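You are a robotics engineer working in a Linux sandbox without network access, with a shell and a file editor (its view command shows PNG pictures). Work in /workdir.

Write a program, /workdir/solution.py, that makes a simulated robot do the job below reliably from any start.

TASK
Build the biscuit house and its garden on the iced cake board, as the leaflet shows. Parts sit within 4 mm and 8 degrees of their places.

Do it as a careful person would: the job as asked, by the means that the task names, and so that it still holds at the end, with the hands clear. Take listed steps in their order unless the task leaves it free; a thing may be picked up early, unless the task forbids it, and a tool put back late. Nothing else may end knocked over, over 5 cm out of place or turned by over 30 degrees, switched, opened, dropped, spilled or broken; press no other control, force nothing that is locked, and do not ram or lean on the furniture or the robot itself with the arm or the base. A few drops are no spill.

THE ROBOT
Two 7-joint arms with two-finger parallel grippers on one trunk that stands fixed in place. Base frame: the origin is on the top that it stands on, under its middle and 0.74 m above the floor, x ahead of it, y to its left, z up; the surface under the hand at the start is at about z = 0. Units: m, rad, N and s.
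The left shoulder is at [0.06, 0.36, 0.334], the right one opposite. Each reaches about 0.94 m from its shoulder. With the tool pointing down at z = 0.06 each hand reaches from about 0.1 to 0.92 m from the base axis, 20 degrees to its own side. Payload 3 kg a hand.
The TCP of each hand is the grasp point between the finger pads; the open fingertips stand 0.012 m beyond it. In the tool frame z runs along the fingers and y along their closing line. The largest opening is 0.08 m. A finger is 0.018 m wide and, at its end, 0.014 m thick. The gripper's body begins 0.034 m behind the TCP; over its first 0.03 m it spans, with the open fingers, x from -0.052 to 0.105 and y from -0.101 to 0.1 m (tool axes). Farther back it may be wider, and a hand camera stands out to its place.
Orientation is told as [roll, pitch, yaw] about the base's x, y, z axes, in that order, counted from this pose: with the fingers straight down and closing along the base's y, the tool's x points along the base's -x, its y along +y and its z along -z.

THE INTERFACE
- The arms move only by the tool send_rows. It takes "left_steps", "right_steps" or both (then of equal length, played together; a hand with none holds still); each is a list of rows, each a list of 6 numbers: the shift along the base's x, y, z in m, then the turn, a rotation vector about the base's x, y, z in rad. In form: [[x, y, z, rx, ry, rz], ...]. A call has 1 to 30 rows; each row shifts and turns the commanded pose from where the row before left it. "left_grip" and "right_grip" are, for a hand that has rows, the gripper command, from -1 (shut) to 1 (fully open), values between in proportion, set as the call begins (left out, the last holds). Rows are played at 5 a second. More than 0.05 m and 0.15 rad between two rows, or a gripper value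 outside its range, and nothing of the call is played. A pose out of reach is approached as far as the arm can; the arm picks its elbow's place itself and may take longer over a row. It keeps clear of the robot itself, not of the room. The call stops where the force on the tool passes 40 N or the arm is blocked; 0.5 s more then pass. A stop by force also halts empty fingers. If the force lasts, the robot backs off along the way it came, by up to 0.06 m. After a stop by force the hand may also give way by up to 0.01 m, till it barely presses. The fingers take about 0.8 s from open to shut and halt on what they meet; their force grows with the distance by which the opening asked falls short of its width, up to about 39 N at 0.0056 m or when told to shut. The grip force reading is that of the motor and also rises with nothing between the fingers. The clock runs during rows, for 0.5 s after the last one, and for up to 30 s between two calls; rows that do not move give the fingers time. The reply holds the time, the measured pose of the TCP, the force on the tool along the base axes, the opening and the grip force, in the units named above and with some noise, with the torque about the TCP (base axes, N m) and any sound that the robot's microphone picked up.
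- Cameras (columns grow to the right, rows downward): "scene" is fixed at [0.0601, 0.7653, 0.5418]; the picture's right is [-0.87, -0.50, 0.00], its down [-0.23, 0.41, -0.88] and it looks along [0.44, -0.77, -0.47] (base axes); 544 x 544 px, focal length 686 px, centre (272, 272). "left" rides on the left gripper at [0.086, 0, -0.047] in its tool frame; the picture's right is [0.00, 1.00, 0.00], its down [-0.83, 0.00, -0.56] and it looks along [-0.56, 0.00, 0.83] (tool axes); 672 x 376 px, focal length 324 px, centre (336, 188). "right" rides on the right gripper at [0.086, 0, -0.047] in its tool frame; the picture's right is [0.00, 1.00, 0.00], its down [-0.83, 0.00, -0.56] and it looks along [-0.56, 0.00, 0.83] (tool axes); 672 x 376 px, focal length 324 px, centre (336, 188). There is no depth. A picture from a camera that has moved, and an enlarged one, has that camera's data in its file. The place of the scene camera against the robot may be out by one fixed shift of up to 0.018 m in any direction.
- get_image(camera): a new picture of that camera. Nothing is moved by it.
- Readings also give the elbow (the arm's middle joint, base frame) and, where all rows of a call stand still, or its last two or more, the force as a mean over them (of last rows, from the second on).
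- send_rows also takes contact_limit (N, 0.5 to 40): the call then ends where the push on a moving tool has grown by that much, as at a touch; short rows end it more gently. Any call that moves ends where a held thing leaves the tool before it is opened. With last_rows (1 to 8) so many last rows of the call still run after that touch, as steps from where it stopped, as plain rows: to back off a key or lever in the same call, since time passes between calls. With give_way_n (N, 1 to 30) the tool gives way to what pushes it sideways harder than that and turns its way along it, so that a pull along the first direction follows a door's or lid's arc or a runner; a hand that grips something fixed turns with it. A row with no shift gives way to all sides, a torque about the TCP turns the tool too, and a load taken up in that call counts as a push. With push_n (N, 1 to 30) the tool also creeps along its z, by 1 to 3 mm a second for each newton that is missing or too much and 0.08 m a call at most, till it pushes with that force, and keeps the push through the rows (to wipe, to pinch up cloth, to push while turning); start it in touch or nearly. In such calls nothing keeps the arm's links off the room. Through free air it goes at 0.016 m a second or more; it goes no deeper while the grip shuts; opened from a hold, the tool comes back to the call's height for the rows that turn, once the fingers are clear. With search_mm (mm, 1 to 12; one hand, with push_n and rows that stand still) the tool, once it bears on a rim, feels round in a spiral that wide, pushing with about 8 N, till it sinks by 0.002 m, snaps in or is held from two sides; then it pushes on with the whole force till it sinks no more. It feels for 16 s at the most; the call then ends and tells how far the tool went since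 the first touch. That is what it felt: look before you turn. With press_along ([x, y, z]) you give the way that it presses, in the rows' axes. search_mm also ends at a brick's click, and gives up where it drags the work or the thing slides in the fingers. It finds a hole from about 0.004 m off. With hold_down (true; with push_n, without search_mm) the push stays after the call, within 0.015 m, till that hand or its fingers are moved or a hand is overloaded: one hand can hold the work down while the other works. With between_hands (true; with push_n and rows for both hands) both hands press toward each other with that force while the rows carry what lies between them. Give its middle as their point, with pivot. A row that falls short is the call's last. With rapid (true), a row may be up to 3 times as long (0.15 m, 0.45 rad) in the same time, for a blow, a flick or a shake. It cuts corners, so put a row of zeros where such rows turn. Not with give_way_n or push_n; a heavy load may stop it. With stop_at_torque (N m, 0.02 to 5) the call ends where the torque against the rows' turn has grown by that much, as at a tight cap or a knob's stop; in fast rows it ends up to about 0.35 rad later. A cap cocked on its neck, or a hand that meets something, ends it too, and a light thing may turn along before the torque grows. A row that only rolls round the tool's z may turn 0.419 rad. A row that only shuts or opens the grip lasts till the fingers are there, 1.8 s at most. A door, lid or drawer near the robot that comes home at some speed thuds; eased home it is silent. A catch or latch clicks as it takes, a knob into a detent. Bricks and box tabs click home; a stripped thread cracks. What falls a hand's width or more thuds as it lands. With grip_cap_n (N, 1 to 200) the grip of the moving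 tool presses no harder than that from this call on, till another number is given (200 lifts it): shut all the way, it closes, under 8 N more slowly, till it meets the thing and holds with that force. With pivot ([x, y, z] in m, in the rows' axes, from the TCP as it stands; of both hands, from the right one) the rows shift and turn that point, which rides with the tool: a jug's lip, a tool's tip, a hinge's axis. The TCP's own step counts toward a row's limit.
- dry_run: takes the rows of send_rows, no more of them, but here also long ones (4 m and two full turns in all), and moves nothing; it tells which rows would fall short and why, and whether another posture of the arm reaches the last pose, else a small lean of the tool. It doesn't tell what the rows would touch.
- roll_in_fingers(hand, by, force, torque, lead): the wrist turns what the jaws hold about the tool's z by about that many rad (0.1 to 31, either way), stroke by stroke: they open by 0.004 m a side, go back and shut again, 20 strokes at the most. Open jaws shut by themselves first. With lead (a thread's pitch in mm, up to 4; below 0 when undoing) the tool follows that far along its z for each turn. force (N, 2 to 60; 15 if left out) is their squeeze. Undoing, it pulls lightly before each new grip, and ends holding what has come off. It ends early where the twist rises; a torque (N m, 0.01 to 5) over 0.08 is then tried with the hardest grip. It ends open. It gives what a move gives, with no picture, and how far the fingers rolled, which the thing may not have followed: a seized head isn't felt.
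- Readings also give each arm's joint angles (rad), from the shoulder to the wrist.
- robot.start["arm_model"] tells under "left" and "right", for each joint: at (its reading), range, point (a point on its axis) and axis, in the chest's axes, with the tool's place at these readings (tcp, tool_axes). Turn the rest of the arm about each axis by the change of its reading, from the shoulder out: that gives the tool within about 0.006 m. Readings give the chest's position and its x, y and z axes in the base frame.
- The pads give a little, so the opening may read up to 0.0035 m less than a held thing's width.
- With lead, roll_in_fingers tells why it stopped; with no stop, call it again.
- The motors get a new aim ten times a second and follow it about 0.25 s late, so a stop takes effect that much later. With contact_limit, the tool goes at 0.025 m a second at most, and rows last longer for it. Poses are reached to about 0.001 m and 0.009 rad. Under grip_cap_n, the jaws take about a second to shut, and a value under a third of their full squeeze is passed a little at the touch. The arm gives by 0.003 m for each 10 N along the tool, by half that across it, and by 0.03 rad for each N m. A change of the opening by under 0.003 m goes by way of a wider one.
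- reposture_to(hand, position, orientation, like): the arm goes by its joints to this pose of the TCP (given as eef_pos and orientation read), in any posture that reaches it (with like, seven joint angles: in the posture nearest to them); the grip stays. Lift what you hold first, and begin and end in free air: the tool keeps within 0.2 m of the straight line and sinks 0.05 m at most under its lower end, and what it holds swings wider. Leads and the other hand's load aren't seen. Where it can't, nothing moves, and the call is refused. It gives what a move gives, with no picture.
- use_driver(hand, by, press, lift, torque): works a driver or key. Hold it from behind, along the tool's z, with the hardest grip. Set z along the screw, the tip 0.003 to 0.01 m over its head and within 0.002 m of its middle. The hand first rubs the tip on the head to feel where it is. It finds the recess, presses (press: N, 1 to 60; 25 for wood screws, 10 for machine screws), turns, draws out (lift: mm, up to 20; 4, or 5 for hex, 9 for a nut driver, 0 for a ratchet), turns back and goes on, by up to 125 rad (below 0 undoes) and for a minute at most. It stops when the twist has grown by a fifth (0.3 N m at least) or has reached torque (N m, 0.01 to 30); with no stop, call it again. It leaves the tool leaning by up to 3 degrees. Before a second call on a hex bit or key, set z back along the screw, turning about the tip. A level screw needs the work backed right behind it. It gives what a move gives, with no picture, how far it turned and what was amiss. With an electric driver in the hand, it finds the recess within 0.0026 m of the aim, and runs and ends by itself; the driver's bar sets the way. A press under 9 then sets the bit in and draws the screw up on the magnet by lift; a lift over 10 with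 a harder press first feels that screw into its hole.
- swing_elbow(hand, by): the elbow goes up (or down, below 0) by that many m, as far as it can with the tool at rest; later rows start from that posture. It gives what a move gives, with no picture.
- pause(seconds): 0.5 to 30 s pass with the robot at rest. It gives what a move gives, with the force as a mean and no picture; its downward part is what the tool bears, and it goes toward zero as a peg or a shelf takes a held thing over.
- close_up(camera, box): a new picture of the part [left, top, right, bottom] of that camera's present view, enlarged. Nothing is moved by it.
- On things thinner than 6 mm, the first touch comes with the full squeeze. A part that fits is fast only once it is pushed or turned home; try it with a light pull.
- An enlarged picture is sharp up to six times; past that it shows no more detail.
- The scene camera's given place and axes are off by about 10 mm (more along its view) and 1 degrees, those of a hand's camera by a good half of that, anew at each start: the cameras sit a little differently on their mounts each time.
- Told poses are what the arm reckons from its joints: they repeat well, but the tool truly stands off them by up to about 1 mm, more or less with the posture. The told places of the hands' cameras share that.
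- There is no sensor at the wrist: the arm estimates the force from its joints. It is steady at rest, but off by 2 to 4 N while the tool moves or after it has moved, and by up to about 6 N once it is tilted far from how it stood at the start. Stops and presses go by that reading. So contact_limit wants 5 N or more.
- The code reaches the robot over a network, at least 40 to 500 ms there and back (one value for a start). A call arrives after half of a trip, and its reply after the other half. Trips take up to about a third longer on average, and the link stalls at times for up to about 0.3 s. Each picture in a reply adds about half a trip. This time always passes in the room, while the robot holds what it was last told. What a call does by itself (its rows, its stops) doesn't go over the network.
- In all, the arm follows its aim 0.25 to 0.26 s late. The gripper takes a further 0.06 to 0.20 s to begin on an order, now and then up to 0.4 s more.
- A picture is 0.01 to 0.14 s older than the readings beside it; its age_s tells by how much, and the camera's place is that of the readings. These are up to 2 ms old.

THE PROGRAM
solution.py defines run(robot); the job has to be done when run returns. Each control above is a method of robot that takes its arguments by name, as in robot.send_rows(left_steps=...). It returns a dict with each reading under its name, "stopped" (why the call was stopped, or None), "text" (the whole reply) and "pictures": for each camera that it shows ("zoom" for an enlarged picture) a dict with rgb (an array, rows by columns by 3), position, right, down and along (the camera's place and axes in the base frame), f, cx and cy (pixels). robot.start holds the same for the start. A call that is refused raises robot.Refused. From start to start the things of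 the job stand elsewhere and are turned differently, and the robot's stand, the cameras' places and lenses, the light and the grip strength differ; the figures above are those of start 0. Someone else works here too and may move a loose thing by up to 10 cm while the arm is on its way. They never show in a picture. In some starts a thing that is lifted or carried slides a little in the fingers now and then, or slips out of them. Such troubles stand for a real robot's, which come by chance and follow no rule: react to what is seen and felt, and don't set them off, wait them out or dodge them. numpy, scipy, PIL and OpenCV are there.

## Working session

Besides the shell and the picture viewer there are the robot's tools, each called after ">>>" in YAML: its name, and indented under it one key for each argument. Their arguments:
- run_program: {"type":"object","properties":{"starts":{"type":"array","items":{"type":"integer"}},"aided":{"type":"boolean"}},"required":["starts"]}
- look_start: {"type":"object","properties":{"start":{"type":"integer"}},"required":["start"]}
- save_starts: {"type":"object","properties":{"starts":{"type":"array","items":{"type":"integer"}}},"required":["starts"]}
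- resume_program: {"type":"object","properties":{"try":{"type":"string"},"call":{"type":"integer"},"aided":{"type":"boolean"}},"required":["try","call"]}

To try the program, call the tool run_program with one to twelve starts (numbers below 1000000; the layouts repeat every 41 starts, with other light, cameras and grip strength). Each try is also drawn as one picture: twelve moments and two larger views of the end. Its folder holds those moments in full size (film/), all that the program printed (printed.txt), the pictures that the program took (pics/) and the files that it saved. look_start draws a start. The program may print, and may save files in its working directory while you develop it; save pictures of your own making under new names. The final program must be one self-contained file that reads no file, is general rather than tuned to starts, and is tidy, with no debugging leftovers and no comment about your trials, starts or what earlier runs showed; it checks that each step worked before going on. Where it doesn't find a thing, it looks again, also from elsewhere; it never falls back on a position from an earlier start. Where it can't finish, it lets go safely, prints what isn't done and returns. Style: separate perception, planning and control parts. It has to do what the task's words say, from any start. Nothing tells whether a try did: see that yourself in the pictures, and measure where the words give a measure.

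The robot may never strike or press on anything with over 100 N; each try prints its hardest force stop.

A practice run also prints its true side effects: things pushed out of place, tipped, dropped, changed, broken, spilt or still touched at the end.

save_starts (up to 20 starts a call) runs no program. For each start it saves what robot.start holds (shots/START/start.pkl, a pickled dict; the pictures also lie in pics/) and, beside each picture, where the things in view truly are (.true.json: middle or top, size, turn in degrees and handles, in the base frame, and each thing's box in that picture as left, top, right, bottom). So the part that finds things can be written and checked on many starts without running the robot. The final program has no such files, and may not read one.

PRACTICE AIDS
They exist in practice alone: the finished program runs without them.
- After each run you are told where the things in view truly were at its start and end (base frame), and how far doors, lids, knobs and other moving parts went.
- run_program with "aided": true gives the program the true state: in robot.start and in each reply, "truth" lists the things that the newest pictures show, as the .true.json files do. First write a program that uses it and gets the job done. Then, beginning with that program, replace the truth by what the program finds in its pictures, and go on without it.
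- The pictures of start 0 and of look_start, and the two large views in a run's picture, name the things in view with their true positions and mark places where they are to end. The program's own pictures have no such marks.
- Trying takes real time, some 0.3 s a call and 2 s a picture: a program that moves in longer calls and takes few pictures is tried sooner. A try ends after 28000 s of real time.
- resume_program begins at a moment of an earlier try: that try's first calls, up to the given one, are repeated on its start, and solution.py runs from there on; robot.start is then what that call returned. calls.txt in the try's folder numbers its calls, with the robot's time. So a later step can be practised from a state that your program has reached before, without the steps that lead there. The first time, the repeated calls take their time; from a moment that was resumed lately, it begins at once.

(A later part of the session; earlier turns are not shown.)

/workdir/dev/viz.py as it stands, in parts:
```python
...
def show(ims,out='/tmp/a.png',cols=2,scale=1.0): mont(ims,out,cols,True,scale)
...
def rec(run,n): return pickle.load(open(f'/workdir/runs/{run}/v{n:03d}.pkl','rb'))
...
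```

```bash
cd /workdir && cat src/30_see.py
```

```text
# ======================================================================================
# Perception
# ======================================================================================

# For each colour, the hue (degrees) and the saturation at which it begins, is full, fades and ends.
TINTS = {
    "biscuit": ((17, 21, 31, 35), (0.42, 0.54, 1, 2)),
    "chocolate": ((-8, 2, 21, 25), (0.2, 0.3, 0.72, 0.85)),
    "red": ((-20, -10, 9, 14), (0.48, 0.6, 1, 2)),
    "green": ((80, 100, 150, 165), (0.18, 0.3, 1, 2)),
    "yellow": ((36, 41, 56, 64), (0.58, 0.7, 1, 2)),
    "orange": ((10, 15, 28, 33), (0.66, 0.78, 1, 2)),
    "purple": ((-115, -100, -60, -40), (0.22, 0.36, 1, 2)),
    "mark": ((0, 10, 34, 44), (0.12, 0.24, 1, 2)),
}


@dataclass(eq=False)
class Part:
    kind: Kind
    pose: np.ndarray
    racked: bool = False


@dataclass
class Lens:
    """What is learnt about a hand camera: how it truly sits on its mount, and its colour cast."""
    mount: np.ndarray = field(default_factory=lambda: np.eye(4))
    gains: np.ndarray = field(default_factory=lambda: np.ones(3))


class World:
    """What is known of the board, the parts and the room."""

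    def __init__(self, board):
        self.board = board
        self.parts = []
        self.fixtures = apply(board, ICING)
        self.supports = Boxes(SUPPORTS, board)
        self.furniture = [Boxes(FURNITURE, board), Boxes(LEAFLET_ZONE, board @ LEAFLET_STAND)]
        self.area = Boxes(WORK_AREA, board)

    def cloud(self, without=None):
        """Points on all the small things."""
        return np.vstack([self.fixtures] + [apply(p.pose, p.kind.skin) for p in self.parts if p is not without])

    def room(self, points):
        """How far points are from the furniture."""
        return np.min([boxes.distance(points) for boxes in self.furniture], 0)

    def floor(self, points):
        """The height of the board, the tray or the table under points."""
        flat = apply(inverse(self.board), points)[..., None, :2]
        over = (np.abs(flat - self.supports.middle[:, :2]) <= self.supports.half[:, :2]).all(-1)
        tops = self.supports.limits[:, 2, 1]
        return self.board[2, 3] + np.where(over, tops, tops.min()).max(-1)

    def missing(self, kind):
        return sum(k is kind for k, _ in PLACES) - sum(part.kind is kind for part in self.parts)


class View:
    """One picture of a hand camera. robot_balls stand for what the robot itself hides in it."""

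    def __init__(self, picture, lens, robot_balls):
        axes = np.column_stack([picture["right"], picture["down"], picture["along"]])
        self.told = pose(picture["position"], turn(turn_vector(axes)))
        self.focal, self.centre = picture["f"], np.array([picture["cx"], picture["cy"]]) - 0.5
        self.rgb = cv2.GaussianBlur(np.asarray(picture["rgb"], np.float32), (0, 0), 0.7)
        self.size = np.array(self.rgb.shape[1::-1])
        self.lens, self.robot_balls = lens, robot_balls
        self.correction = np.eye(4)
        self.tints = {}

    @property
    def frame(self):
        return self.correction @ self.told @ self.lens.mount

    @property
    def eye(self):
        return self.frame[:3, 3]

    def project(self, points):
        """The pixels of points, and the size of a pixel at each."""
        local = apply(inverse(self.frame), points)
        scale = np.maximum(local[..., 2], MM) / self.focal
        return local[..., :2] / scale[..., None] + self.centre, scale

    def rays(self, pixels):
        return balls((pixels - self.centre) / self.focal, 1) @ self.frame[:3, :3].T

    def read(self, image, points):
        """The values of an image at a two-dimensional array of points; 0 outside it."""
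        pixels = np.clip(self.project(points)[0], -9, 9999).astype(np.float32)
        return cv2.remap(image, pixels, None, cv2.INTER_LINEAR)

    def tint(self, colour):
        """How well each pixel has this colour, from 0 to 1."""
        if colour not in self.tints:
            hue, saturation, value = cv2.split(cv2.cvtColor(self.rgb * np.float32(self.lens.gains), cv2.COLOR_RGB2HSV))
            hues, saturations = TINTS[colour]
            self.tints[colour] = np.float32(np.interp((hue + 180) % 360 - 180, hues, (0, 1, 1, 0))
                                            * np.interp(saturation, saturations, (0, 1, 1, 0))
                                            * np.interp(saturation * value, (4, 9), (0, 1)))
        return self.tints[colour]

    def shows(self, points, cloud):
        """Which points are in the picture and not behind the robot or the cloud."""
        pixels = self.project(points)[0]
        inside = ((pixels > 5) & (pixels < self.size - 6)).all(1)
        return inside & ~hidden(self.eye, points, np.vstack([self.robot_balls, balls(cloud, 0.7 * GRAIN)]))

    def covered(self, blockers):
        """The pixels on which balls appear."""
        pixels, scale = self.project(blockers[:, :3])
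        radii = blockers[:, 3] / scale
        near = (scale * self.focal > blockers[:, 3]) & (np.abs(pixels - self.size / 2) < self.size / 2 + radii[:, None]).all(1)
        mask = np.zeros(self.rgb.shape[:2], np.uint8)
        circles = np.round(np.c_[pixels, radii][near]).astype(int)
        small = circles[:, 2] <= 4
        for u, v, r in circles[~small].tolist():
            cv2.circle(mask, (u, v), r, 1, -1)
        circles = circles[small & ((circles[:, :2] >= 0) & (circles[:, :2] < self.size)).all(1)]
        for r in np.unique(circles[:, 2]):
            dots = np.zeros_like(mask)
            dots[tuple(circles[circles[:, 2] == r, 1::-1].T)] = 1
            mask |= cv2.dilate(dots, cv2.getStructuringElement(cv2.MORPH_ELLIPSE, (2 * r + 1,) * 2))
        return mask > 0


def hidden(eye, points, blockers):
    """Which points have one of the balls between them and the eye."""
    rays, others, radii = points - eye, blockers[:, :3] - eye, blockers[:, 3]
    axis, spans = rays.mean(0), length(others)
    near = angle(others, axis) < angle(rays, axis).max() + np.arcsin(np.minimum(1, radii / spans))
    near &= spans < length(rays).max()
    along = unit(rays) @ others[near].T
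    passed = along > np.sqrt(np.maximum(spans[near] ** 2 - radii[near] ** 2, 0))
    return (passed & (along < length(rays)[:, None] - MM)).any(1)


# ---- Fitting a known shape to the edges in pictures -----------------------------------

@dataclass
class Fit:
    pose: np.ndarray
    support: float  # the share of the visible outline that lies on an edge of the right colour
    count: int  # the number of points that do
    roughness: float  # their mean distance from it, with the others counted as far off
    doubt: float  # how far a corner may be off

    @property
    def good(self):
        return self.support > 0.6 and self.count >= 12


def slack(shifts_mm, turns_degrees, axes=np.eye(3)):
    """How far a pose may be off along and about some axes, as a matrix that scales six unit errors."""
    return np.kron(np.eye(2), axes) * np.r_[np.ones(3) * shifts_mm * MM, np.ones(3) * turns_degrees * DEGREE]


def trace(view, colour, points, outward, reach):
    """Seek the border of a colour across an outline.

    Gives how far out it lies at each point, whether it was found, and whether it could have been:
    against a background of the same colour it cannot.
    """
    scale = view.project(points)[1]
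    half = int(min(2 * reach / np.median(scale), 160)) + 12
    steps = np.arange(-half, half + 1) / 2
    line = points[:, None] + (scale[:, None] * steps)[..., None] * outward[:, None]
    sideways = (unit(np.cross(outward, points - view.eye)) * scale[:, None])[:, None]
    rgb, tint = (np.mean([view.read(image, line + k * sideways) for k in (-1, 0, 1)], 0)
                 for image in (view.rgb, view.tint(colour)))
    slope = length(gaussian_filter1d(rgb, 1.2, axis=1, order=1))
    within = np.roll(maximum_filter1d(tint, 5, axis=1), 4, 1)
    beyond = np.roll(minimum_filter1d(tint, 5, axis=1), -5, 1)
    contrast = np.clip(within - beyond, 0, 1)
    peak = (slope >= np.roll(slope, 1, 1)) & (slope > np.roll(slope, -1, 1)) & (np.abs(steps) < steps[-1] - 4)
    score = peak * (contrast > 0.3) * (slope > 0.8) * contrast * np.sqrt(slope) / (1 + (steps / steps[-1]) ** 2)
    row, best = np.arange(len(points)), score.argmax(1)
    before, top, after = (slope[row, best + k] for k in (-1, 0, 1))
    offsets = (steps[best] + 0.25 * (before - after) / np.minimum(before - 2 * top + after, -1e-6)) * scale
    return offsets, score[row, best] > 0, beyond[:, half] < 0.5


def borders(view, shape, colour, frame, reach, cloud):
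    """The visible outline of a shape: points, outward directions, and what trace finds there."""
    points, outward = shape.outline(apply(inverse(frame), view.eye))
    points, outward = apply(frame, points), outward @ frame[:3, :3].T
    seen = view.shows(points, cloud)
    if not seen.any():
        return points[seen], outward[seen], np.zeros(0), seen[seen], seen[seen]
    return (points[seen], outward[seen]) + trace(view, colour, points[seen], outward[seen], reach)


def fit_outline(shape, colour, guess, leeway, views, cloud, reaches=(5, 3, 2, 1.5), start=None):
    """Move a shape from its guessed pose, within a leeway made by slack, onto its edges in the views."""
    stiffness = np.linalg.inv(leeway @ leeway.T)
    frame = guess if start is None else start
    for reach in np.array(reaches) * MM:
        points, outward, offsets, found, telling = map(
            np.concatenate, zip(*(borders(view, shape, colour, frame, reach, cloud) for view in views)))
        middle = apply(frame, shape.middle)
        rates = np.c_[outward, np.cross(points - middle, outward)]
        drift = np.r_[middle - apply(guess, shape.middle), difference(guess, frame)[3:]]
        step = np.zeros(6)
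        for width in (2, 1, 0.6, 0.4, 0.3, 0.3):
            weighted = rates.T * found / (1 + ((rates @ step - offsets) / (width * reach)) ** 2) / MM ** 2
            spread = np.linalg.inv(weighted @ rates + stiffness)
            step = spread @ (weighted @ offsets - stiffness @ drift)
        frame = shifted(about(middle, step[3:]) @ frame, step[:3])
    misses = np.where(found, np.minimum(np.abs(rates @ step - offsets) / reach, 1), 1)
    on_edge = misses < 1
    counted = on_edge | telling
    levers = np.cross((apply(frame, shape.vertices) - middle)[:, None], np.eye(3))
    corners = np.concatenate([np.broadcast_to(np.eye(3), levers.shape), levers], 2)
    doubt = np.sqrt(np.einsum("nij,jk,nik->n", corners, spread, corners).max())
    return Fit(frame, on_edge.sum() / max(counted.sum(), 1), int(on_edge.sum()),
               misses[counted].mean() if counted.any() else 1, doubt)


# ---- The board and the cameras --------------------------------------------------------

def levelled(board):
    return pose((*board[:2, 3], BOARD_HEIGHT), turn(Z * np.arctan2(board[1, 0], board[0, 0])))


def match_board(view, yaws):
    """The board's rough pose, from a likeness of it slid over the picture as laid flat, and how alike they are."""
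    cell, half = 2.5 * MM, 84
    ray = view.rays(view.centre[None])[0]
    ahead = view.eye + ray * (BOARD_HEIGHT - view.eye[2]) / ray[2]
    ground = ahead + np.insert(np.mgrid[-200:200, -200:200].transpose(1, 2, 0) * cell, 2, 0, 2)
    valid = view.read(np.float32(~view.covered(view.robot_balls)), ground)
    flat = np.log(view.read(view.rgb.min(2), ground) + 10)

    def detail(image, weight):
        fine, coarse = (cv2.GaussianBlur(image * weight, (0, 0), s) / (cv2.GaussianBlur(weight, (0, 0), s) + 1e-3)
                        for s in (1.2, 8))
        return np.clip(fine - coarse, -0.4, 0.4) * weight

    flat, matches = detail(flat, np.float32(valid > 0.99)), []
    sheet = np.array([(-116, -156, 0), (116, -156, 0), (116, 156, 0), (-116, 156, 0)]) * MM
    for yaw in yaws:
        axes = turn(Z * yaw)
        likeness = np.zeros((2 * half + 1,) * 2, np.float32)
        for polygon, shade in [(sheet, 1)] + [(strip, -0.3) for strip in MARKS.strips]:
            cv2.fillConvexPoly(likeness, np.int32(((polygon @ axes.T)[:, 1::-1] / cell + half) * 16), shade, shift=4)
        scores = cv2.matchTemplate(flat, detail(likeness, np.ones_like(likeness)), cv2.TM_CCORR)
        row, column = np.unravel_index(scores.argmax(), scores.shape)
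        matches.append((scores.max(), pose(ground[row + half, column + half], axes)))
    return max(matches, key=lambda match: match[0])[1]


def see_board(view, yaws):
    """Fit the board in one view; also sets the camera's colour gains from its white icing."""
    rough = match_board(view, yaws)
    sheet = apply(rough, np.insert(np.mgrid[-0.1:0.1:20j, -0.14:0.14:20j].reshape(2, -1).T, 2, 0, 1))
    sheet = sheet[view.shows(sheet, np.zeros((0, 3)))]
    if len(sheet) > 50:
        white = np.median(view.read(view.rgb, sheet[None])[0], 0)
        view.lens.gains = white.mean() / white
    return fit_outline(MARKS, "mark", rough, slack(8, (1, 1, 4)), [view], apply(rough, ICING), (7, 5, 3, 2, 1.2, 1.2))


def calibrate(sightings):
    """From (view, board pose in that view) pairs, set the mounts of the cameras and give the board's pose."""
    lenses = list({id(view.lens): view.lens for view, _ in sightings}.values())
    lines = []
    for view, board in sightings:
        points, outward, offsets, found, _ = borders(view, MARKS, "mark", board, 1.2 * MM, apply(board, ICING))
        normals = unit(outward + unit(view.eye - points) * (offsets / length(view.eye - points))[:, None])
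        lines.append((view, apply(inverse(board), points[found]), normals[found] @ view.frame[:3, :3]))
    level = levelled(sightings[0][1])
    scales = np.r_[0.05, 0.05, 0.0003, 0.1, np.tile([0.004] * 3 + [0.01] * 3, len(lenses)),
                   np.tile([0.0003] * 3 + [0.0007] * 3, len(lines))]

    def misses(numbers):
        values = numbers * scales
        changes = [pose(six[:3], turn(six[3:])) for six in values[4:].reshape(-1, 6)]
        for lens, mount in zip(lenses, changes):
            lens.mount = mount
        board = level @ pose(values[:3], turn(Z * values[3]))
        gaps = np.concatenate([(apply(inverse(view.frame @ sag) @ board, points) * normals).sum(1)
                               for (view, points, normals), sag in zip(lines, changes[len(lenses):])]) / (0.3 * MM)
        return np.r_[gaps / (1 + gaps ** 2) ** 0.25, numbers], board

    return misses(least_squares(lambda numbers: misses(numbers)[0], np.zeros(len(scales)), method="lm", ftol=1e-5).x)[1]


def align(view, world):
    """Take the arm's own small error out of a view, by the marks on the board that it shows."""
    fit = fit_outline(MARKS, "mark", world.board, slack(0.8, 0.08), [view], world.cloud(), (2, 1.2, 0.8))
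    if fit.count >= 8:
        view.correction = world.board @ inverse(fit.pose) @ view.correction


# ---- Finding parts --------------------------------------------------------------------

class Evidence:
    """Scores poses of a kind by whether they fall on its colour, where nothing known accounts for that."""

    def __init__(self, kind, views, cloud):
        self.kind, self.views, self.fresh, self.gaps, self.excused = kind, views, [], [], []
        self.probes = (kind.probes - kind.solid.middle) * (1 - MM / kind.solid.half)
        for view in views:
            known = view.covered(np.vstack([view.robot_balls, balls(cloud, 0.7 * GRAIN)]))
            fresh = np.uint8((view.tint(kind.colour) > 0.4) & ~known)
            fresh = cv2.morphologyEx(fresh, cv2.MORPH_OPEN, np.ones((2, 2), np.uint8))
            piping = np.ones((1 + 2 * round(view.focal / 110),) * 2, np.uint8)
            fresh = cv2.morphologyEx(fresh, cv2.MORPH_CLOSE, piping)
            others = np.max([view.tint(colour) for colour in TINTS if colour != "mark"], 0) > 0.5
            self.fresh.append(np.argwhere(fresh)[:, ::-1])
            self.gaps.append(cv2.distanceTransform(1 - fresh, cv2.DIST_L2, 3).clip(0, 999))
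            self.excused.append(np.float32(np.where(known, 0, np.where(others, -0.3, -1))))

    def score(self, middles, axes, blur):
        """Summed over the views: 1 if all of the part is on fresh colour, down to -1 if blur away from it."""
        points = middles[:, None] + self.probes @ axes.transpose(0, 2, 1)
        total = np.zeros(len(middles))
        for view, gaps, excused in zip(self.views, self.gaps, self.excused):
            pixels, scale = view.project(points)
            inside = ((pixels >= 0) & (pixels <= view.size - 1)).all(2)
            column, row = np.int32(pixels[inside] + 0.5).T
            marks = np.zeros(inside.shape)
            marks[inside] = np.maximum(1 - 2 * gaps[row, column] * scale[inside] / blur, excused[row, column])
            total += marks.mean(1)
        return total

    def climb(self, middles, axes, leeway, allowed=lambda middles, axes: True):
        """Improve many guesses side by side by ever smaller random steps; gives poses, the best first."""
        for size, blur, keep in zip(np.geomspace(1, 0.1, 24), np.geomspace(14, 3, 24), np.geomspace(48, 5, 24)):
            best = np.argsort(-self.score(middles, axes, blur * MM))[:int(keep)]
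            steps = RANDOM.normal(size=(len(best), 14, 6)) * (RANDOM.random((len(best), 14, 6)) < 0.6) @ leeway.T * size
            steps[:, 0] = 0
            middles = (middles[best, None] + steps[..., :3]).reshape(-1, 3)
            axes = turn(steps[..., 3:].reshape(-1, 3)) @ np.repeat(axes[best], 14, 0)
            scores = np.where(allowed(middles, axes), self.score(middles, axes, blur * MM), -99).reshape(-1, 14)
            winners = (np.arange(len(best)) * 14 + scores.argmax(1))[np.argsort(-scores.max(1))]
            middles, axes = middles[winners], axes[winners]
        return [pose(middle - turned @ self.kind.solid.middle, turned) for middle, turned in zip(middles, axes)]


def resting_axes(kind, rests, yaws):
    return Rotation.from_euler("xyz", np.c_[np.array(kind.rests)[rests], yaws], degrees=True).as_matrix()


def rack_rails(kind, frame, world):
    """Points on the two rails between which a biscuit stands on the tray; none if it does not stand there."""
    if not kind.is_plate or angle(frame[:3, 2], Z) > 15 * DEGREE or frame[2, 3] > world.board[2, 3] - 4 * MM:
        return np.zeros((0, 3))
    foot = pose((*frame[:2, 3], world.floor(frame[:3, 3])), turn(Z * np.arctan2(frame[1, 0], frame[0, 0])))
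    half = kind.solid.half[0] / MM - 7
    return Boxes([((-half, half), (side * 4, side * 8), (0, 10)) for side in (-1, 1)], foot).skin()


def fit_resting(kind, guess, views, world, cloud):
    """Fit a loose part: flat on what is under it, unless a tilted pose is clearly better."""
    middle, corners = kind.middle(guess), kind.solid.vertices - kind.solid.middle
    if kind.is_round:
        ways = [(rest, yaw) for rest, (tip, _) in enumerate(kind.rests) for yaw in range(0, 360, 60 if tip % 180 else 360)]
        lies = resting_axes(kind, *np.array(ways).T)
    else:
        ups = resting_axes(kind, np.arange(len(kind.rests)), np.zeros(len(kind.rests)))[:, 2]
        up = max((up for twin in kind.twins for up in ups @ (guess @ twin)[:3, :3].T), key=lambda up: up[2])
        lies = [turn(unit(np.cross(up, Z)) * angle(up, Z)) @ guess[:3, :3]]
    fits = []
    for axes in lies:
        points = middle + corners @ axes.T
        rested = pose(middle - axes @ kind.solid.middle + (world.floor(middle) - points[:, 2].min()) * Z, axes)
        leeway = slack((5, 5, 0.3), (0.3, 0.3, 40 if kind.is_round else 10))
        fits.append(fit_outline(kind.solid, kind.colour, rested, leeway, views,
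                                np.vstack([cloud, rack_rails(kind, rested, world)])))
    flat = min(fits, key=lambda fit: fit.roughness)
    tilted = min((fit_outline(kind.solid, kind.colour, start, slack(5, 15), views,
                              np.vstack([cloud, rack_rails(kind, flat.pose, world)])) for start in (guess, flat.pose)),
                 key=lambda fit: fit.roughness)
    return tilted if tilted.roughness < flat.roughness - 0.1 else flat


def search(kind, views, world):
    """Find one more part of a kind anywhere in the views; gives a Fit or None."""
    cloud, corners = world.cloud(), kind.solid.vertices - kind.solid.middle
    evidence = Evidence(kind, views, cloud)

    def allowed(middles, axes):
        points = middles[:, None] + evidence.probes[:12] @ axes.transpose(0, 2, 1)
        above = (points[..., 2] - world.floor(points)).min(1) > -3 * MM
        return above & (world.area.distance(middles) < 0) & (world.room(middles) > 5 * MM)

    guesses = []
    for view, pixels in zip(views, evidence.fresh):
        count = min(2500, 3 * len(pixels))
        if count:
            axes = resting_axes(kind, RANDOM.integers(len(kind.rests), size=count), RANDOM.uniform(0, 360, count))
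            rays = view.rays(RANDOM.choice(pixels, count))
            arms = (axes @ RANDOM.choice(evidence.probes, count)[..., None])[..., 0]
            heights = arms[:, 2] - (axes[:, 2] @ corners.T).min(1)
            middles = np.tile(world.board[:3, 3], (count, 1))
            for _ in range(2):
                spans = (world.floor(middles) + heights - view.eye[2]) / np.minimum(rays[:, 2], -0.01)
                middles = view.eye + spans[:, None] * rays - arms
            keep = allowed(middles, axes)
            guesses += zip(middles[keep], axes[keep])
    if not guesses:
        return None
    solids = cKDTree(cloud)
    for guess in evidence.climb(*map(np.array, zip(*guesses)), slack((9, 9, 3), (6, 6, 14)), allowed)[:3]:
        fit = fit_resting(kind, guess, views, world, cloud)
        score = evidence.score(kind.middle(fit.pose)[None], fit.pose[None, :3, :3], 4 * MM)[0]
        overlap = np.mean(solids.query(apply(fit.pose, kind.probes))[0] < 2.5 * MM)
        DEBUG(kind, guess, fit, score, overlap)
        if fit.good and score > 0.9 and overlap < 0.5:
            return fit
    return None


def take_stock(views, world):
    """Add to the world the missing parts that the views show, the large ones first."""
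    for kind in sorted(dict(PLACES), key=lambda kind: -len(kind.skin)):
        while world.missing(kind):
            fit = search(kind, views, world)
            if fit is None:
                break
            rails = rack_rails(kind, fit.pose, world)
            world.fixtures = np.vstack([world.fixtures, rails])
            world.parts.append(Part(kind, fit.pose, racked=len(rails) > 0))


DEBUG = lambda *a: None


def track(kind, guess, leeway, views, cloud):
    """Fit a part that should be near a guessed pose, also if it has slid or tipped somewhat."""
    fit = fit_outline(kind.solid, kind.colour, guess, leeway, views, cloud)
    if fit.support > 0.85:
        return fit
    steps = RANDOM.normal(size=(600, 6)) @ leeway.T * 1.5
    found = Evidence(kind, views, cloud).climb(kind.middle(guess) + steps[:, :3], turn(steps[:, 3:]) @ guess[:3, :3], leeway)
    other = fit_outline(kind.solid, kind.colour, guess, leeway, views, cloud, start=found[0])
    return other if other.count * other.support > 1.1 * fit.count * fit.support else fit
```

```bash
cd /workdir && cat src/40_plan.py; cat ed.py build.py
```

```text
# ======================================================================================
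# Planning
# ======================================================================================
# An option is a generator: it yields its costs, the quickly reckoned ones first, and returns its
# result, or None once it turns out not to work. Only the cheapest option is ever worked on.

HEADWAY = 0.25  # taken off an option's cost for each hard test that it passes, which shortens the search
GAPE = 16 * MM  # by how much the fingers are wider than a part as they come
EASE = 7 * MM  # and as they leave


def cheapest(options):
    """The option that is the cheapest of several."""
    heap, spent = [(0, number, option) for number, option in enumerate(options)], 0
    while heap:
        cost, number, option = heapq.heappop(heap)
        if cost > spent:
            yield cost - spent
            spent = cost
        try:
            heapq.heappush(heap, (cost + next(option), number, option))
        except StopIteration as end:
            if end.value is not None:
                yield cost - spent
                return end.value


def choose(options):
    """The result of the cheapest option that works, or None."""
    best = cheapest(options)
    while True:
        try:
            next(best)
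        except StopIteration as end:
            return end.value


@dataclass
class Grip:
    tool: np.ndarray  # in the part's frame
    width: float
    cost: float = 0


@dataclass
class Stance:
    """A tool pose at a part, the straight ways to and from it, and the posture in which the way in begins."""
    tool: np.ndarray
    opening: float
    way_in: np.ndarray
    way_out: np.ndarray
    posture: np.ndarray


@dataclass
class Transfer:
    hand: str
    part: Part
    grip: Grip
    taking: Stance
    goal: np.ndarray


@lru_cache(maxsize=None)
def grips(kind):
    """Every way to hold a kind of part, leaving out those that differ only by its symmetry."""
    result = []
    for pinch in kind.pinches:
        closing, point = np.array(pinch.closing, float), np.array(pinch.point) * MM
        for lean, side, short in itertools.product(range(0, 360, 15), (1, -1) if point[0] else (1,), pinch.shallow):
            along = turn(closing * lean * DEGREE) @ (Y if closing[2] else -Z)
            axes = np.column_stack([np.cross(side * closing, along), side * closing, along])
            tool = pose(point - short * MM * along - axes @ PAD, axes)
            if Boxes(PALM + fingers(pinch.width * MM)[4:], tool).distance(kind.skin).min() > 0:
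                result.append(Grip(tool, pinch.width * MM, pinch.cost + 0.06 * short))
    return result


class Space:
    """The free space of one arm, between the room, the parts and the balls of the other arm."""

    def __init__(self, world, arm, other_arm, without=None):
        self.world, self.arm, self.other_arm = world, arm, other_arm
        self.cloud = world.cloud(without)
        self.tree = cKDTree(self.cloud)

    def hand_room(self, tool, opening):
        """The least gap round the hand, by its exact shape."""
        hand = Boxes(PALM + fingers(opening), tool)
        x, y, z = tool[:3, :3].T @ self.cloud.T - (tool[:3, 3] @ tool[:3, :3])[:, None]
        by_fingers = (np.abs(x) < 0.02) & (np.abs(y) < opening / 2 + 0.036) & (z < 0.02)
        by_palm = (np.abs(x - 0.03) < 0.095) & (np.abs(y) < 0.115) & (z < -0.022)
        skin = np.vstack([apply(tool, PALM_SKIN), hand.corners()])
        return min(hand.distance(self.cloud[by_fingers | by_palm]).min(initial=0.01),
                   self.world.supports.distance(skin).min(), self.world.room(skin).min() - 4 * MM)

    def gaps(self, postures, on_tool, at_work=False):
        """The moving balls' places in each posture and the gap round each. At work, hand_room tells the rest."""
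        bulk = self.arm.balls(postures, on_tool)
        base, bulk = np.split(bulk, [np.sum(self.arm.links < 2)], axis=1)
        centres, tool = bulk[..., :3], slice(-len(on_tool), None)

        def to_balls(points, others):
            return (length(points[:, :, None] - others[:, None, :, :3]) - others[:, None, :, 3]).min(2)

        gaps = self.world.supports.distance(centres)
        low = centres[..., 2] - bulk[..., 3] < self.tree.maxes[2] + 0.04
        gaps[low] = np.minimum(gaps[low], self.tree.query(centres[low], eps=0.03, distance_upper_bound=0.11)[0])
        if at_work:
            gaps[:, tool] = 1
        gaps = np.min([gaps, self.world.room(centres), TRUNK.distance(centres),
                       to_balls(centres, self.other_arm[None]) - 0.02], 0)
        gaps[:, tool] = np.minimum(gaps[:, tool], to_balls(centres[:, tool], base))
        return centres, gaps - bulk[..., 3]

    def stance(self, tool, widths, way_in, way_out):
        """Option: to come to a tool pose and to leave it, with the fingers open by widths on the two ways."""
        tilt = angle(tool[:3, 2], -Z)
        if tilt > 95 * DEGREE:
            return None
        yield tilt ** 2
        room = self.hand_room(tool, max(widths))
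        for share, (width, way) in itertools.product((0, 0.15, 0.4, 0.7, 1), zip(widths, (way_in, way_out))):
            if room < 0.6 * MM:
                return None
            room = min(room, self.hand_room(shifted(tool, share * way), width))
        yield max(0, 1 - room / (5 * MM)) ** 2 - HEADWAY
        postures = self.arm.postures(tool)[:8]
        if not len(postures):
            return None
        (entries, enters), (exits, leaves) = (self.arm.approach(postures, shifted(tool, way)) for way in (way_in, way_out))
        passed = np.vstack([entries, postures, exits])
        room = self.gaps(passed, PALM_BALLS, at_work=True)[1].min(1).reshape(3, -1).min(0)
        costs = self.arm.strain(passed).reshape(3, -1).max(0) + np.maximum(0, 1 - room / 0.03) ** 2
        costs[~(enters & leaves & (room > 5 * MM))] = np.inf
        if costs.min() < np.inf:
            yield costs.min() - HEADWAY
            return Stance(tool, max(widths), way_in, way_out, entries[costs.argmin()])

    def taking(self, part, grip):
        """Option: to take a part from where it is."""
        upright = part.kind.is_plate and angle(part.pose[:3, 2], Z) < 30 * DEGREE
        lift = (part.pose[:3, 2] if upright else Z) * (max(part.kind.sinks, 25) + 35) * MM

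        def option(twin, gape, cost):
            yield cost
            tool = part.pose @ twin @ grip.tool
            widths = min(grip.width + gape, WIDEST), grip.width
            return (yield from self.stance(tool, widths, -0.065 * tool[:3, 2], lift))

        return cheapest(option(twin, *gape) for twin in part.kind.twins for gape in ((GAPE, 0), (EASE, 0.6)))

    def setting(self, kind, grip, goals):
        """Option: to set a held part down in one of the goal poses, or to let it go just above."""
        def option(goal, short):
            yield short
            tool = shifted(goal @ grip.tool, short * MM * Z)
            widths = grip.width, min(grip.width + EASE, WIDEST)
            return (yield from self.stance(tool, widths, (kind.sinks + 45) * MM * Z, -0.07 * tool[:3, 2]))

        return cheapest(option(goal, short) for goal in goals for short in (0, 2, 4))

    def transfer(self, part, grip, goal):
        """Option: to take a part and set it down at its goal with one grip."""
        ends = [[frame @ twin for twin in part.kind.twins] for frame in (part.pose, goal)]
        tilts = [min(angle((frame @ grip.tool)[:3, 2], -Z) for frame in frames) for frames in ends]
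        if max(tilts) > 95 * DEGREE:
            return None
        yield grip.cost + 0.5 * max(tilts) ** 2
        if (yield from self.setting(part.kind, grip, ends[1])):
            taking = yield from self.taking(part, grip)
            return taking and Transfer(self.arm.hand, part, grip, taking, goal)

    def free_spots(self, radius):
        """A few level spots with nothing near, spread over the work area."""
        grid = apply(self.world.board, np.insert(np.mgrid[-0.24:0.14:0.02, -0.4:0.4:0.02].reshape(2, -1).T, 2, 0, 1))
        grid[:, 2] = self.world.floor(grid)
        level = np.all([self.world.floor(grid + radius * way) == grid[:, 2] for way in (X + Y, X - Y, Y - X, -X - Y)], 0)
        grid = grid[level & (self.tree.query(grid)[0] > radius + 0.015)]
        spots = []
        for point in sorted(grid, key=lambda point: length(point - self.world.board[:3, 3])):
            if all(length(point - other) > 0.09 for other in spots):
                spots.append(point)
        return spots[:6]

    def righting(self, kind, grip, spots):
        """Option: to set a held part down on a free spot, as nearly upright as can be; gives its pose there."""
        def option(place, yaw, pitch):
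            axes = turn(Z * yaw * DEGREE) @ turn(Y * pitch * DEGREE) @ TOOL_DOWN @ grip.tool[:3, :3].T
            yield 6 * angle(axes[:, 2], Z)
            goal = pose(place - axes @ kind.solid.middle * (1, 1, 0) - (kind.skin @ axes[2]).min() * Z, axes)
            return goal if (yield from self.setting(kind, grip, [goal])) else None

        return cheapest(itertools.starmap(option, itertools.product(spots, range(0, 360, 45), range(-60, 61, 15))))

    def turn_over(self, part, grip, spots):
        """Option: to take a tipped part and set it down more upright."""
        yield grip.cost
        taking = yield from self.taking(part, grip)
        if taking:
            goal = yield from self.righting(part.kind, grip, spots)
            return None if goal is None else Transfer(self.arm.hand, part, grip, taking, goal)

    def viewpoint(self, posture, points, wish, distance):
        """Option: a posture from which the camera sees points; wish gives the cost of each direction of view."""
        blockers = np.vstack([self.other_arm, balls(self.cloud, 0.7 * GRAIN)])
        blockers = blockers[cKDTree(points).query(blockers[:, :3], distance_upper_bound=0.02)[0] > 0.012]
        on_tool = np.vstack([PALM_BALLS, finger_balls(WIDEST), finger_balls(0.02)])

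        def option(bearing, dip, span):
            axes = turn(Z * bearing * DEGREE) @ turn(Y * (dip * DEGREE - angle(CAMERA[:3, 2], -X))) @ TOOL_DOWN
            direction = axes @ CAMERA[:3, 2]
            yield wish(direction) + abs(np.log(span))
            eye = points.mean(0) - span * distance * direction
            tool = pose(eye - axes @ CAMERA[:3, 3], axes)
            yield 3 * hidden(eye, points, blockers).mean()
            found = self.arm.postures(tool)[:8]
            found = found[self.gaps(found, on_tool)[1].min(1) > 0.025] if len(found) else found
            if len(found):
                costs = 0.5 * self.arm.strain(found) + 0.03 * np.abs(found - posture).max(1)
                yield costs.min()
                return self.arm.hand, found[costs.argmin()]

        return cheapest(itertools.starmap(option, itertools.product(range(0, 360, 15), range(25, 86, 15), (0.75, 1, 1.3))))

    def route(self, start, end, on_tool):
        """Postures that lead from start to end with the joints turning evenly between them, or None."""
        places, gaps = self.gaps(np.array([start, end]), on_tool)

        def passable(first, second, margin):
            way = np.linspace(first, second, 2 + int(np.abs(second - first) @ (30, 30, 20, 25, 12, 14, 6)))
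            for some in (way[len(way) // 8::len(way) // 4 + 1], way):
                centres, room = self.gaps(some, on_tool)
                near_ends = gaps - MM + 0.3 * np.maximum(0, length(centres[:, None] - places) - 0.05)
                if (room < np.minimum(margin, near_ends.min(1))).any():
                    return False
            return True

        nodes = [start, end, PARKED]
        for posture, by in itertools.product((start, end), (0.07 * Z, 0.16 * Z, -0.1 * X, 0.1 * Y, -0.1 * Y)):
            nodes.append(self.arm.approach(posture[None], shifted(self.arm.tool(posture), by))[0][0])
        for margin, extra in ((0.03, 0), (0.025, 30), (0.01, 60)):
            between = start + RANDOM.random((extra, 1)) * (end - start) + RANDOM.normal(size=(extra, 7)) * 0.35
            stops = np.vstack([nodes, np.clip(between, self.arm.range[0] + 0.15, self.arm.range[1] - 0.15)])
            heap, reached = [(0, 0, [0])], set()
            while heap:
                _, cost, path = heapq.heappop(heap)
                if path[-1] in reached or len(path) > 1 and not passable(*stops[path[-2:]], margin):
                    continue
                if path[-1] == 1:
                    return stops[path]
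                reached.add(path[-1])
                for node in set(range(len(stops))) - reached:
                    further = cost + 0.3 + length(stops[node] - stops[path[-1]])
                    heapq.heappush(heap, (further + 1.5 * length(end - stops[node]), further, path + [node]))
        return None


def ed(name,*pairs):
    import glob
    f,=glob.glob(f'/workdir/src/{name}*.py'); s=open(f).read()
    for a,b in zip(pairs[::2],pairs[1::2]):
        assert s.count(a)==1,(s.count(a),a); s=s.replace(a,b)
    open(f,'w').write(s)
def cut(name,a,b,new):
    """replace from marker a up to (not including) marker b"""
    import glob
    f,=glob.glob(f'/workdir/src/{name}*.py'); s=open(f).read()
    assert s.count(a)==1,(s.count(a),a); i=s.index(a); j=s.index(b,i+1) if b else len(s)
    open(f,'w').write(s[:i]+new+s[j:])
"""python build.py [dev|final]: joins src/ into solution.py (and lib.py for offline tests)."""
import glob,sys
code=''.join(open(f).read() for f in sorted(glob.glob('/workdir/src/[0-8]*.py'))).rstrip()+'\n'
open('/workdir/dev/lib.py','w').write(code)
if len(sys.argv)>1:
    if sys.argv[1]!='final': code+='\n\n'+open('/workdir/dev/logger.py').read()+''.join('\n'+open(f).read() for f in sys.argv[2:])
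    open('/workdir/solution.py','w').write(code)
```

```bash
cd /workdir && cat dev/logger.py dev/viz.py dev/evalstock.py dev/mock.py dev/mont.py; cat /tmp/t3.py; ls runs runs/009_start5 | head -70; cat shots/0/*.true.json 2>/dev/null | head -c 600; ls shots/0 shots/0/pics
```

```text
# ---- development logger ----
import pickle as _pk, time as _tm, traceback as _tb
def _fmt(T): return '%s %s'%((T[:3,3]*1e3).round(1),Rotation.from_matrix(T[:3,:3]).as_euler('xyz',degrees=True).round(1))
def _ff(f): return 'None' if f is None else '%s sup %.2f n %d rough %.2f doubt %.2f'%(_fmt(f.pose),f.support,f.count,f.roughness*1e3,f.doubt*1e3)
_S=dict(n=0,calls=0,truth={},builder=None); _LOG=open('log.txt','w')
def _log(*a): print('[%d %.0fs cpu%.0f]'%(_S['calls'],_S.get('clock',0),_tm.process_time()),*a,file=_LOG,flush=True)
_call0=Body._call
def _call1(self,control,**a):
    _S['calls']+=1
    try: r=_call0(self,control,**a)
    except Setback as e: _log('REFUSED',e); raise
    _S['clock']=self.readings['clock']; _S['lasttruth']=r.get('truth')
    h=a.get('hand') or ('left' if 'left_steps' in a else 'right')
    odd={k:v for k,v in r.items() if not k.startswith(('left_','right_','chest')) and k not in ('clock','text','pictures','truth','taken') and v is not None}
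    if control=='reposture_to':
        _log('  repost',h,np.round(a['like'],2),'dq %.2f'%np.abs(self.posture(h)-a['like']).max(),((self.tool(h)[:3,3]-a['position'])*1e3).round(1),'w',self.opening(h),odd or '')
    elif control=='send_rows':
        rows=np.array(a[h+'_steps'])
        _log('  rows',h,len(rows),(rows.sum(0)*1e3).round(1),{k:round(v,2) for k,v in a.items() if 'steps' not in k},'->',r[h+'_eef_pos'],r[h+'_orientation'],'F',r[h+'_ft_force'],'w',self.opening(h),r[h+'_finger_force'],odd or '')
    return r
Body._call=_call1
_view0=View.__init__
def _view1(self,picture,lens,rb):
    _view0(self,picture,lens,rb); self.n=_S['n']; _S['n']+=1; b=_S['builder']
    hand=[h for h in HANDS if b.body.lenses[h] is lens][0]
    p=dict(picture); p['rgb']=cv2.imencode('.png',np.asarray(p['rgb'],'u1'))[1]
    w=b.world
    _pk.dump(dict(picture=p,hand=hand,balls=rb.astype('f4'),mount=lens.mount,gains=lens.gains,truth=_S.get('lasttruth'),call=_S['calls'],
        board=w and w.board,parts=w and [(q.kind.name,q.pose,q.racked) for q in w.parts]),open('v%03d.pkl'%self.n,'wb'))
    _log('  view',self.n,hand,'f %.0f'%self.focal,'eye',self.eye.round(3),'along',self.frame[:3,2].round(2))
View.__init__=_view1
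_b0=Builder.__init__
def _b1(self,robot): _S['builder']=self; _b0(self,robot)
Builder.__init__=_b1
def _wrap(name,say):
    f=globals()[name]
    def g(*a,**k):
        r=f(*a,**k); _log(name,say(r,*a)); return r
    globals()[name]=g
_wrap('see_board',lambda r,*a:_ff(r))
_wrap('calibrate',lambda r,s:_fmt(r)+''.join('\n     %s %s %s'%(h,_fmt(l.mount),l.gains.round(3)) for h,l in _S['builder'].body.lenses.items()))
_wrap('search',lambda r,k,v,*a:'%s %s'%(k.name,_ff(r)))
_wrap('align',lambda r,v,w:'%d %s'%(v.n,((apply(v.correction,w.board[:3,3])-w.board[:3,3])*1e3).round(2)))
def _saytrack(r,k,g,l,v,c,*a):
    _pk.dump(dict(kind=k.name,guess=g,leeway=l,views=[(x.n,x.correction) for x in v],cloud=c.astype('f4'),result=r.pose),open('t%03d_%s.pkl'%(_S['calls'],k.name.split()[0]),'wb'))
    return '%s %s %s moved %s'%(k.name,[x.n for x in v],_ff(r),_fmt(inverse(g)@r.pose))
_wrap('track',_saytrack)
_run0=run
def run(robot):
    try: _run0(robot)
    except Exception: print(_tb.format_exc()); _log(_tb.format_exc())
    print('calls',_S['calls'],'views',_S['n'],'clock',_S.get('clock'),'cpu %.0f'%_tm.process_time())
import numpy as np, cv2, sys
sys.path.insert(0,'/workdir'); sys.path.insert(0,'/workdir/dev')
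from lib import *
from mont import mont
def draw(view, items, cloud=np.zeros((0,3)), k=2, reach=1.2e-3):
    im=cv2.resize(np.clip(view.rgb*1.25,0,255).astype('u1'),None,fx=k,fy=k,interpolation=cv2.INTER_CUBIC)
    for it in items:
        shape,colour,frame=it[:3]
        p,o,d,f,t=borders(view,shape,colour,frame,reach,it[3] if len(it)>3 else cloud)
        if not len(p): continue
        for u,ff,dd,tt in zip((view.project(p)[0]+.5)*k-.5,f,d,t):
            c=(0,255,255) if ff and abs(dd)<reach else (255,0,255) if tt else (0,0,255)
            cv2.circle(im,tuple(int(round(x)) for x in u),1,c,-1)
    return im
def show(ims,out='/tmp/a.png',cols=2,scale=1.0): mont(ims,out,cols,True,scale)
def fmt(T): return '%s %s'%((T[:3,3]*1e3).round(1),Rotation.from_matrix(T[:3,:3]).as_euler('xyz',degrees=True).round(1))
def ff(f): return 'None' if f is None else '%s sup %.2f n %d rough %.2f doubt %.2f'%(fmt(f.pose),f.support,f.count,f.roughness*1e3,f.doubt*1e3)
import pickle,glob
KINDS={k.name:k for k,_ in PLACES}
def rec(run,n): return pickle.load(open(f'/workdir/runs/{run}/v{n:03d}.pkl','rb'))
def lenses(run):
    L={}
    for f in sorted(glob.glob(f'/workdir/runs/{run}/v*.pkl'))[::-1]:
        d=pickle.load(open(f,'rb')); L.setdefault(d['hand'],Lens(d['mount'],d['gains']))
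        if len(L)==2: return L
def vload(run,n,L=None):
    d=rec(run,n); p=d['picture']; p['rgb']=cv2.imdecode(p['rgb'],1)
    v=View(p,L[d['hand']] if L else Lens(d['mount'],d['gains']),d['balls'].astype(float)); v.d=d; v.n=n; return v
def truths(run,ns):
    T={}
    for n in ns:
        for t in rec(run,n)['truth'] or []: T[t['name'],tuple(t['centre'])]=t
    return list(T.values())
import sys,time; sys.path.insert(0,'/workdir/dev')
from viz import *
import lib
verbose='-v' in sys.argv
def dbg(kind,g,fit,score,ov):
    last[:]=[score,fit]
    if verbose or not(fit.good and score>.9): print('   ?',kind.name,fmt(g),'->',ff(fit),'score %.1f ov %.2f'%(score,ov))
    info[id(fit.pose)]=(score,fit)
lib.DEBUG=dbg; last=[]; info={}
for run in [a for a in sys.argv[1:] if a[0]!='-']:
    L=lenses(run); V=[vload(run,n,L) for n in range(2,23)]; W=World(V[-1].d['board']); T=truths(run,range(23))
    t=time.time(); take_stock(V,W); print(run,'%.0fs'%(time.time()-t),'missing',[k.name for k in dict(PLACES) if W.missing(k)])
    for p in W.parts:
        sk=apply(p.pose,p.kind.skin); c=(sk.max(0)+sk.min(0))/2
        t=min([t for t in T if p.kind.name in t['name']],key=lambda t:length(c-t['centre']),default=None); sc,f=info[id(p.pose)]
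        e=((c-t['centre'])*1e3).round(1) if t else None; tilt=angle(p.pose[:3,2],Z)/DEGREE
        if verbose or t is None or abs(e).max()>1.3 or f.support<.8 or sc<2 or not p.kind.is_plate or tilt%179>1: print('  %-16s'%p.kind.name,e,'tilt %.1f/%s yaw %.1f/%s'%(tilt,t and t['tilt'],np.degrees(np.arctan2(p.pose[1,0],p.pose[0,0])),t and t['yaw']),'sup %.2f n %d r %.2f score %.1f'%(f.support,f.count,f.roughness,sc))
"""Kinematic stand-in for the robot."""
import sys; sys.path.insert(0,'/workdir/dev')
from viz import *
import tri
class Mock:
    class Refused(Exception): pass
    def __init__(s,n):
        s.start=tri.start(n); s.arms={h:Arm(s.start,h) for h in HANDS}; s.q={h:s.arms[h].zero.copy() for h in HANDS}; s.w={h:.08 for h in HANDS}; s.n=0
    def out(s):
        o={'stopped':None}; s.n+=1
        for h in HANDS:
            T=s.arms[h].tool(s.q[h]); o[h+'_eef_pos']=T[:3,3]; o[h+'_orientation']=Rotation.from_matrix(T[:3,:3]@TOOL_DOWN).as_euler('xyz'); o[h+'_joint angles']=s.q[h]; o[h+'_gripper_width']=s.w[h]
        return o
    def reposture_to(s,hand,position,orientation,like): s.q[hand]=np.array(like); return s.out()
    def send_rows(s,**a):
        for h in HANDS:
            if h+'_grip' in a: s.w[h]=max(0.006,(a[h+'_grip']+1)*.04)
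            for r in a.get(h+'_steps',[]):
                T=s.arms[h].tool(s.q[h]); s.q[h]=s.arms[h].approach(s.q[h][None],pose(T[:3,3]+r[:3],turn(r[3:])@T[:3,:3]))[0][0]
        return s.out()
def true_world(n):
    o=tri.offset(n); W=World(pose(o+[0.355,-0.005,0.022]))
    for kind,xs,ys in ((WALL,(240,286),(285,)),(ROOF,(332,378),(285,)),(GABLE,(424,470),(285,)),(FENCE,(360,),(-240,-345)),(SHORT_TREE,(415,),(-240,-345)),(TALL_TREE,(470,),(-240,-345)),(DOOR,(305,),(-240,))):
        for x in xs:
            for y in ys: W.parts.append(Part(kind,shifted(spot(x,y,10,90),o),True))
    for t in tri.things(n):
        for k in (CHIMNEY,ORANGE,PURPLE,YELLOW):
            if k.name in t['name']:
                R=turn(Z*t['yaw']*DEGREE)@turn(X*t['tilt']*DEGREE); T=pose(np.array(t['centre'])-R@k.solid.middle,R); T[2,3]+=t['foot_top_z'][0]-apply(T,k.skin)[:,2].min(); W.parts.append(Part(k,T))
    return W
import sys
from PIL import Image, ImageDraw
def mont(files,out,cols=3,rot=False,scale=1.0):
    ims=[Image.open(f).convert('RGB') if isinstance(f,str) else Image.fromarray(f) for f in files]
    if rot: ims=[i.rotate(180) for i in ims]
    if scale!=1: ims=[i.resize((int(i.width*scale),int(i.height*scale)),Image.LANCZOS) for i in ims]
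    w=max(i.width for i in ims);h=max(i.height for i in ims)
    W=Image.new('RGB',(w*min(cols,len(ims)),h*((len(ims)+cols-1)//cols)))
    for k,i in enumerate(ims):
        if isinstance(files[k],str): ImageDraw.Draw(i).text((3,3),'/'.join(files[k].split('/')[-3::2]),fill=(255,0,255))
        W.paste(i,((k%cols)*w,(k//cols)*h))
    W.save(out)
if __name__=='__main__':
    mont(sys.argv[5:],sys.argv[1],int(sys.argv[2]),int(sys.argv[3]),float(sys.argv[4]))
import sys,time; sys.path.insert(0,'/workdir/dev')
from mock import *
for n in map(int,sys.argv[1:]):
    m=Mock(n); b=Builder(m); W=b.world=true_world(n); print('start',n,tri.offset(n),fmt(b.body.arms['right'].tool(PARKED)), b.space('right').gaps(PARKED,b.body.on_tool('right'))[1].min().round(3))
    done=[]
    for kind,goal in PLACES:
        goal=W.board@goal; t=time.time()
        parts=[p for p in W.parts if p.kind is kind and p not in done]
        if not parts: print(kind.name,'unknown'); W.parts.append(Part(kind,goal)); done.append(W.parts[-1]); continue
        sp={(h,p):b.space(h,p,True) for h in HANDS for p in parts}
        plan=choose(s.transfer(p,g,goal) for (h,p),s in sp.items() for g in grips(kind))
        if plan:
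            e=lambda T:Rotation.from_matrix(T[:3,:3]@TOOL_DOWN).as_euler('xyz',degrees=True).round()
            st=choose([sp[plan.hand,plan.part].setting(kind,plan.grip,[goal@t for t in kind.twins])])
            print('%-16s %5s %.1fs'%(kind.name,plan.hand,time.time()-t),plan.part.pose[:2,3].round(2),(plan.grip.tool[:3,3]*1e3).round(),'take',e(plan.taking.tool),plan.taking.posture.round(1),'set',st and (e(st.tool),st.posture.round(1)))
        else: print(kind.name,'NO PLAN %.1fs'%(time.time()-t),fmt(parts[0].pose))
        p=plan.part if plan else parts[0]; p.pose=goal; done.append(p)
runs:
002_start1
006_start0
007_start0
008_start0
009_start0
009_start11
009_start16
009_start37
009_start5
009_start7

runs/009_start5:
calls.txt
film
film.png
log.txt
pics
printed.txt
solution.py
v000.pkl
v001.pkl
v002.pkl
v003.pkl
v004.pkl
v005.pkl
v006.pkl
v007.pkl
v008.pkl
v009.pkl
v010.pkl
v011.pkl
v012.pkl
v013.pkl
v014.pkl
v015.pkl
v016.pkl
v017.pkl
v018.pkl
v019.pkl
v020.pkl
v021.pkl
v022.pkl
shots/0:
pics
start.pkl

shots/0/pics:
000_left.json
000_left.png
000_left.true.json
000_right.json
000_right.png
000_right.true.json
000_scene.json
000_scene.png
000_scene.true.json
```

View /workdir/start0/pics/000_scene.png

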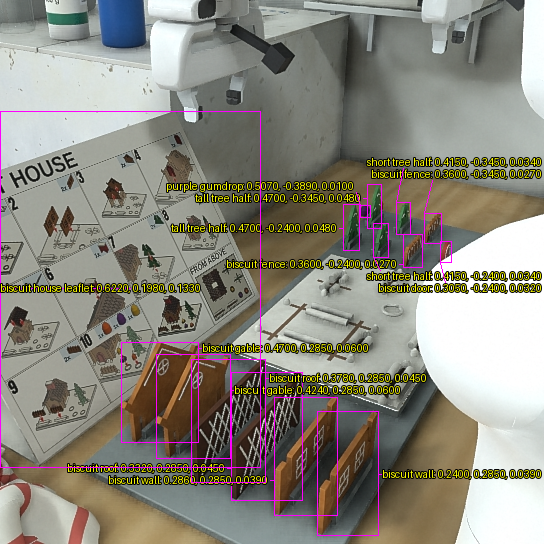

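```bash
cd /workdir && cat > /tmp/s.py <<'E'
import sys; sys.path.insert(0,'/workdir/dev')
from viz import *
run=sys.argv[1]; ns=eval(sys.argv[2]); cols=int(sys.argv[3]); sc=float(sys.argv[4])
show([cv2.imdecode(rec(run,n)['picture']['rgb'],1) for n in ns],cols=cols,scale=sc)
E
python /tmp/s.py 009_start16 "range(8,23)" 3 0.8; ls runs/006_start0 runs/002_start1 | head -80
```

```text
runs/002_start1:
pics

runs/006_start0:
calls.txt
film
film.png
pics
printed.txt
solution.py
```

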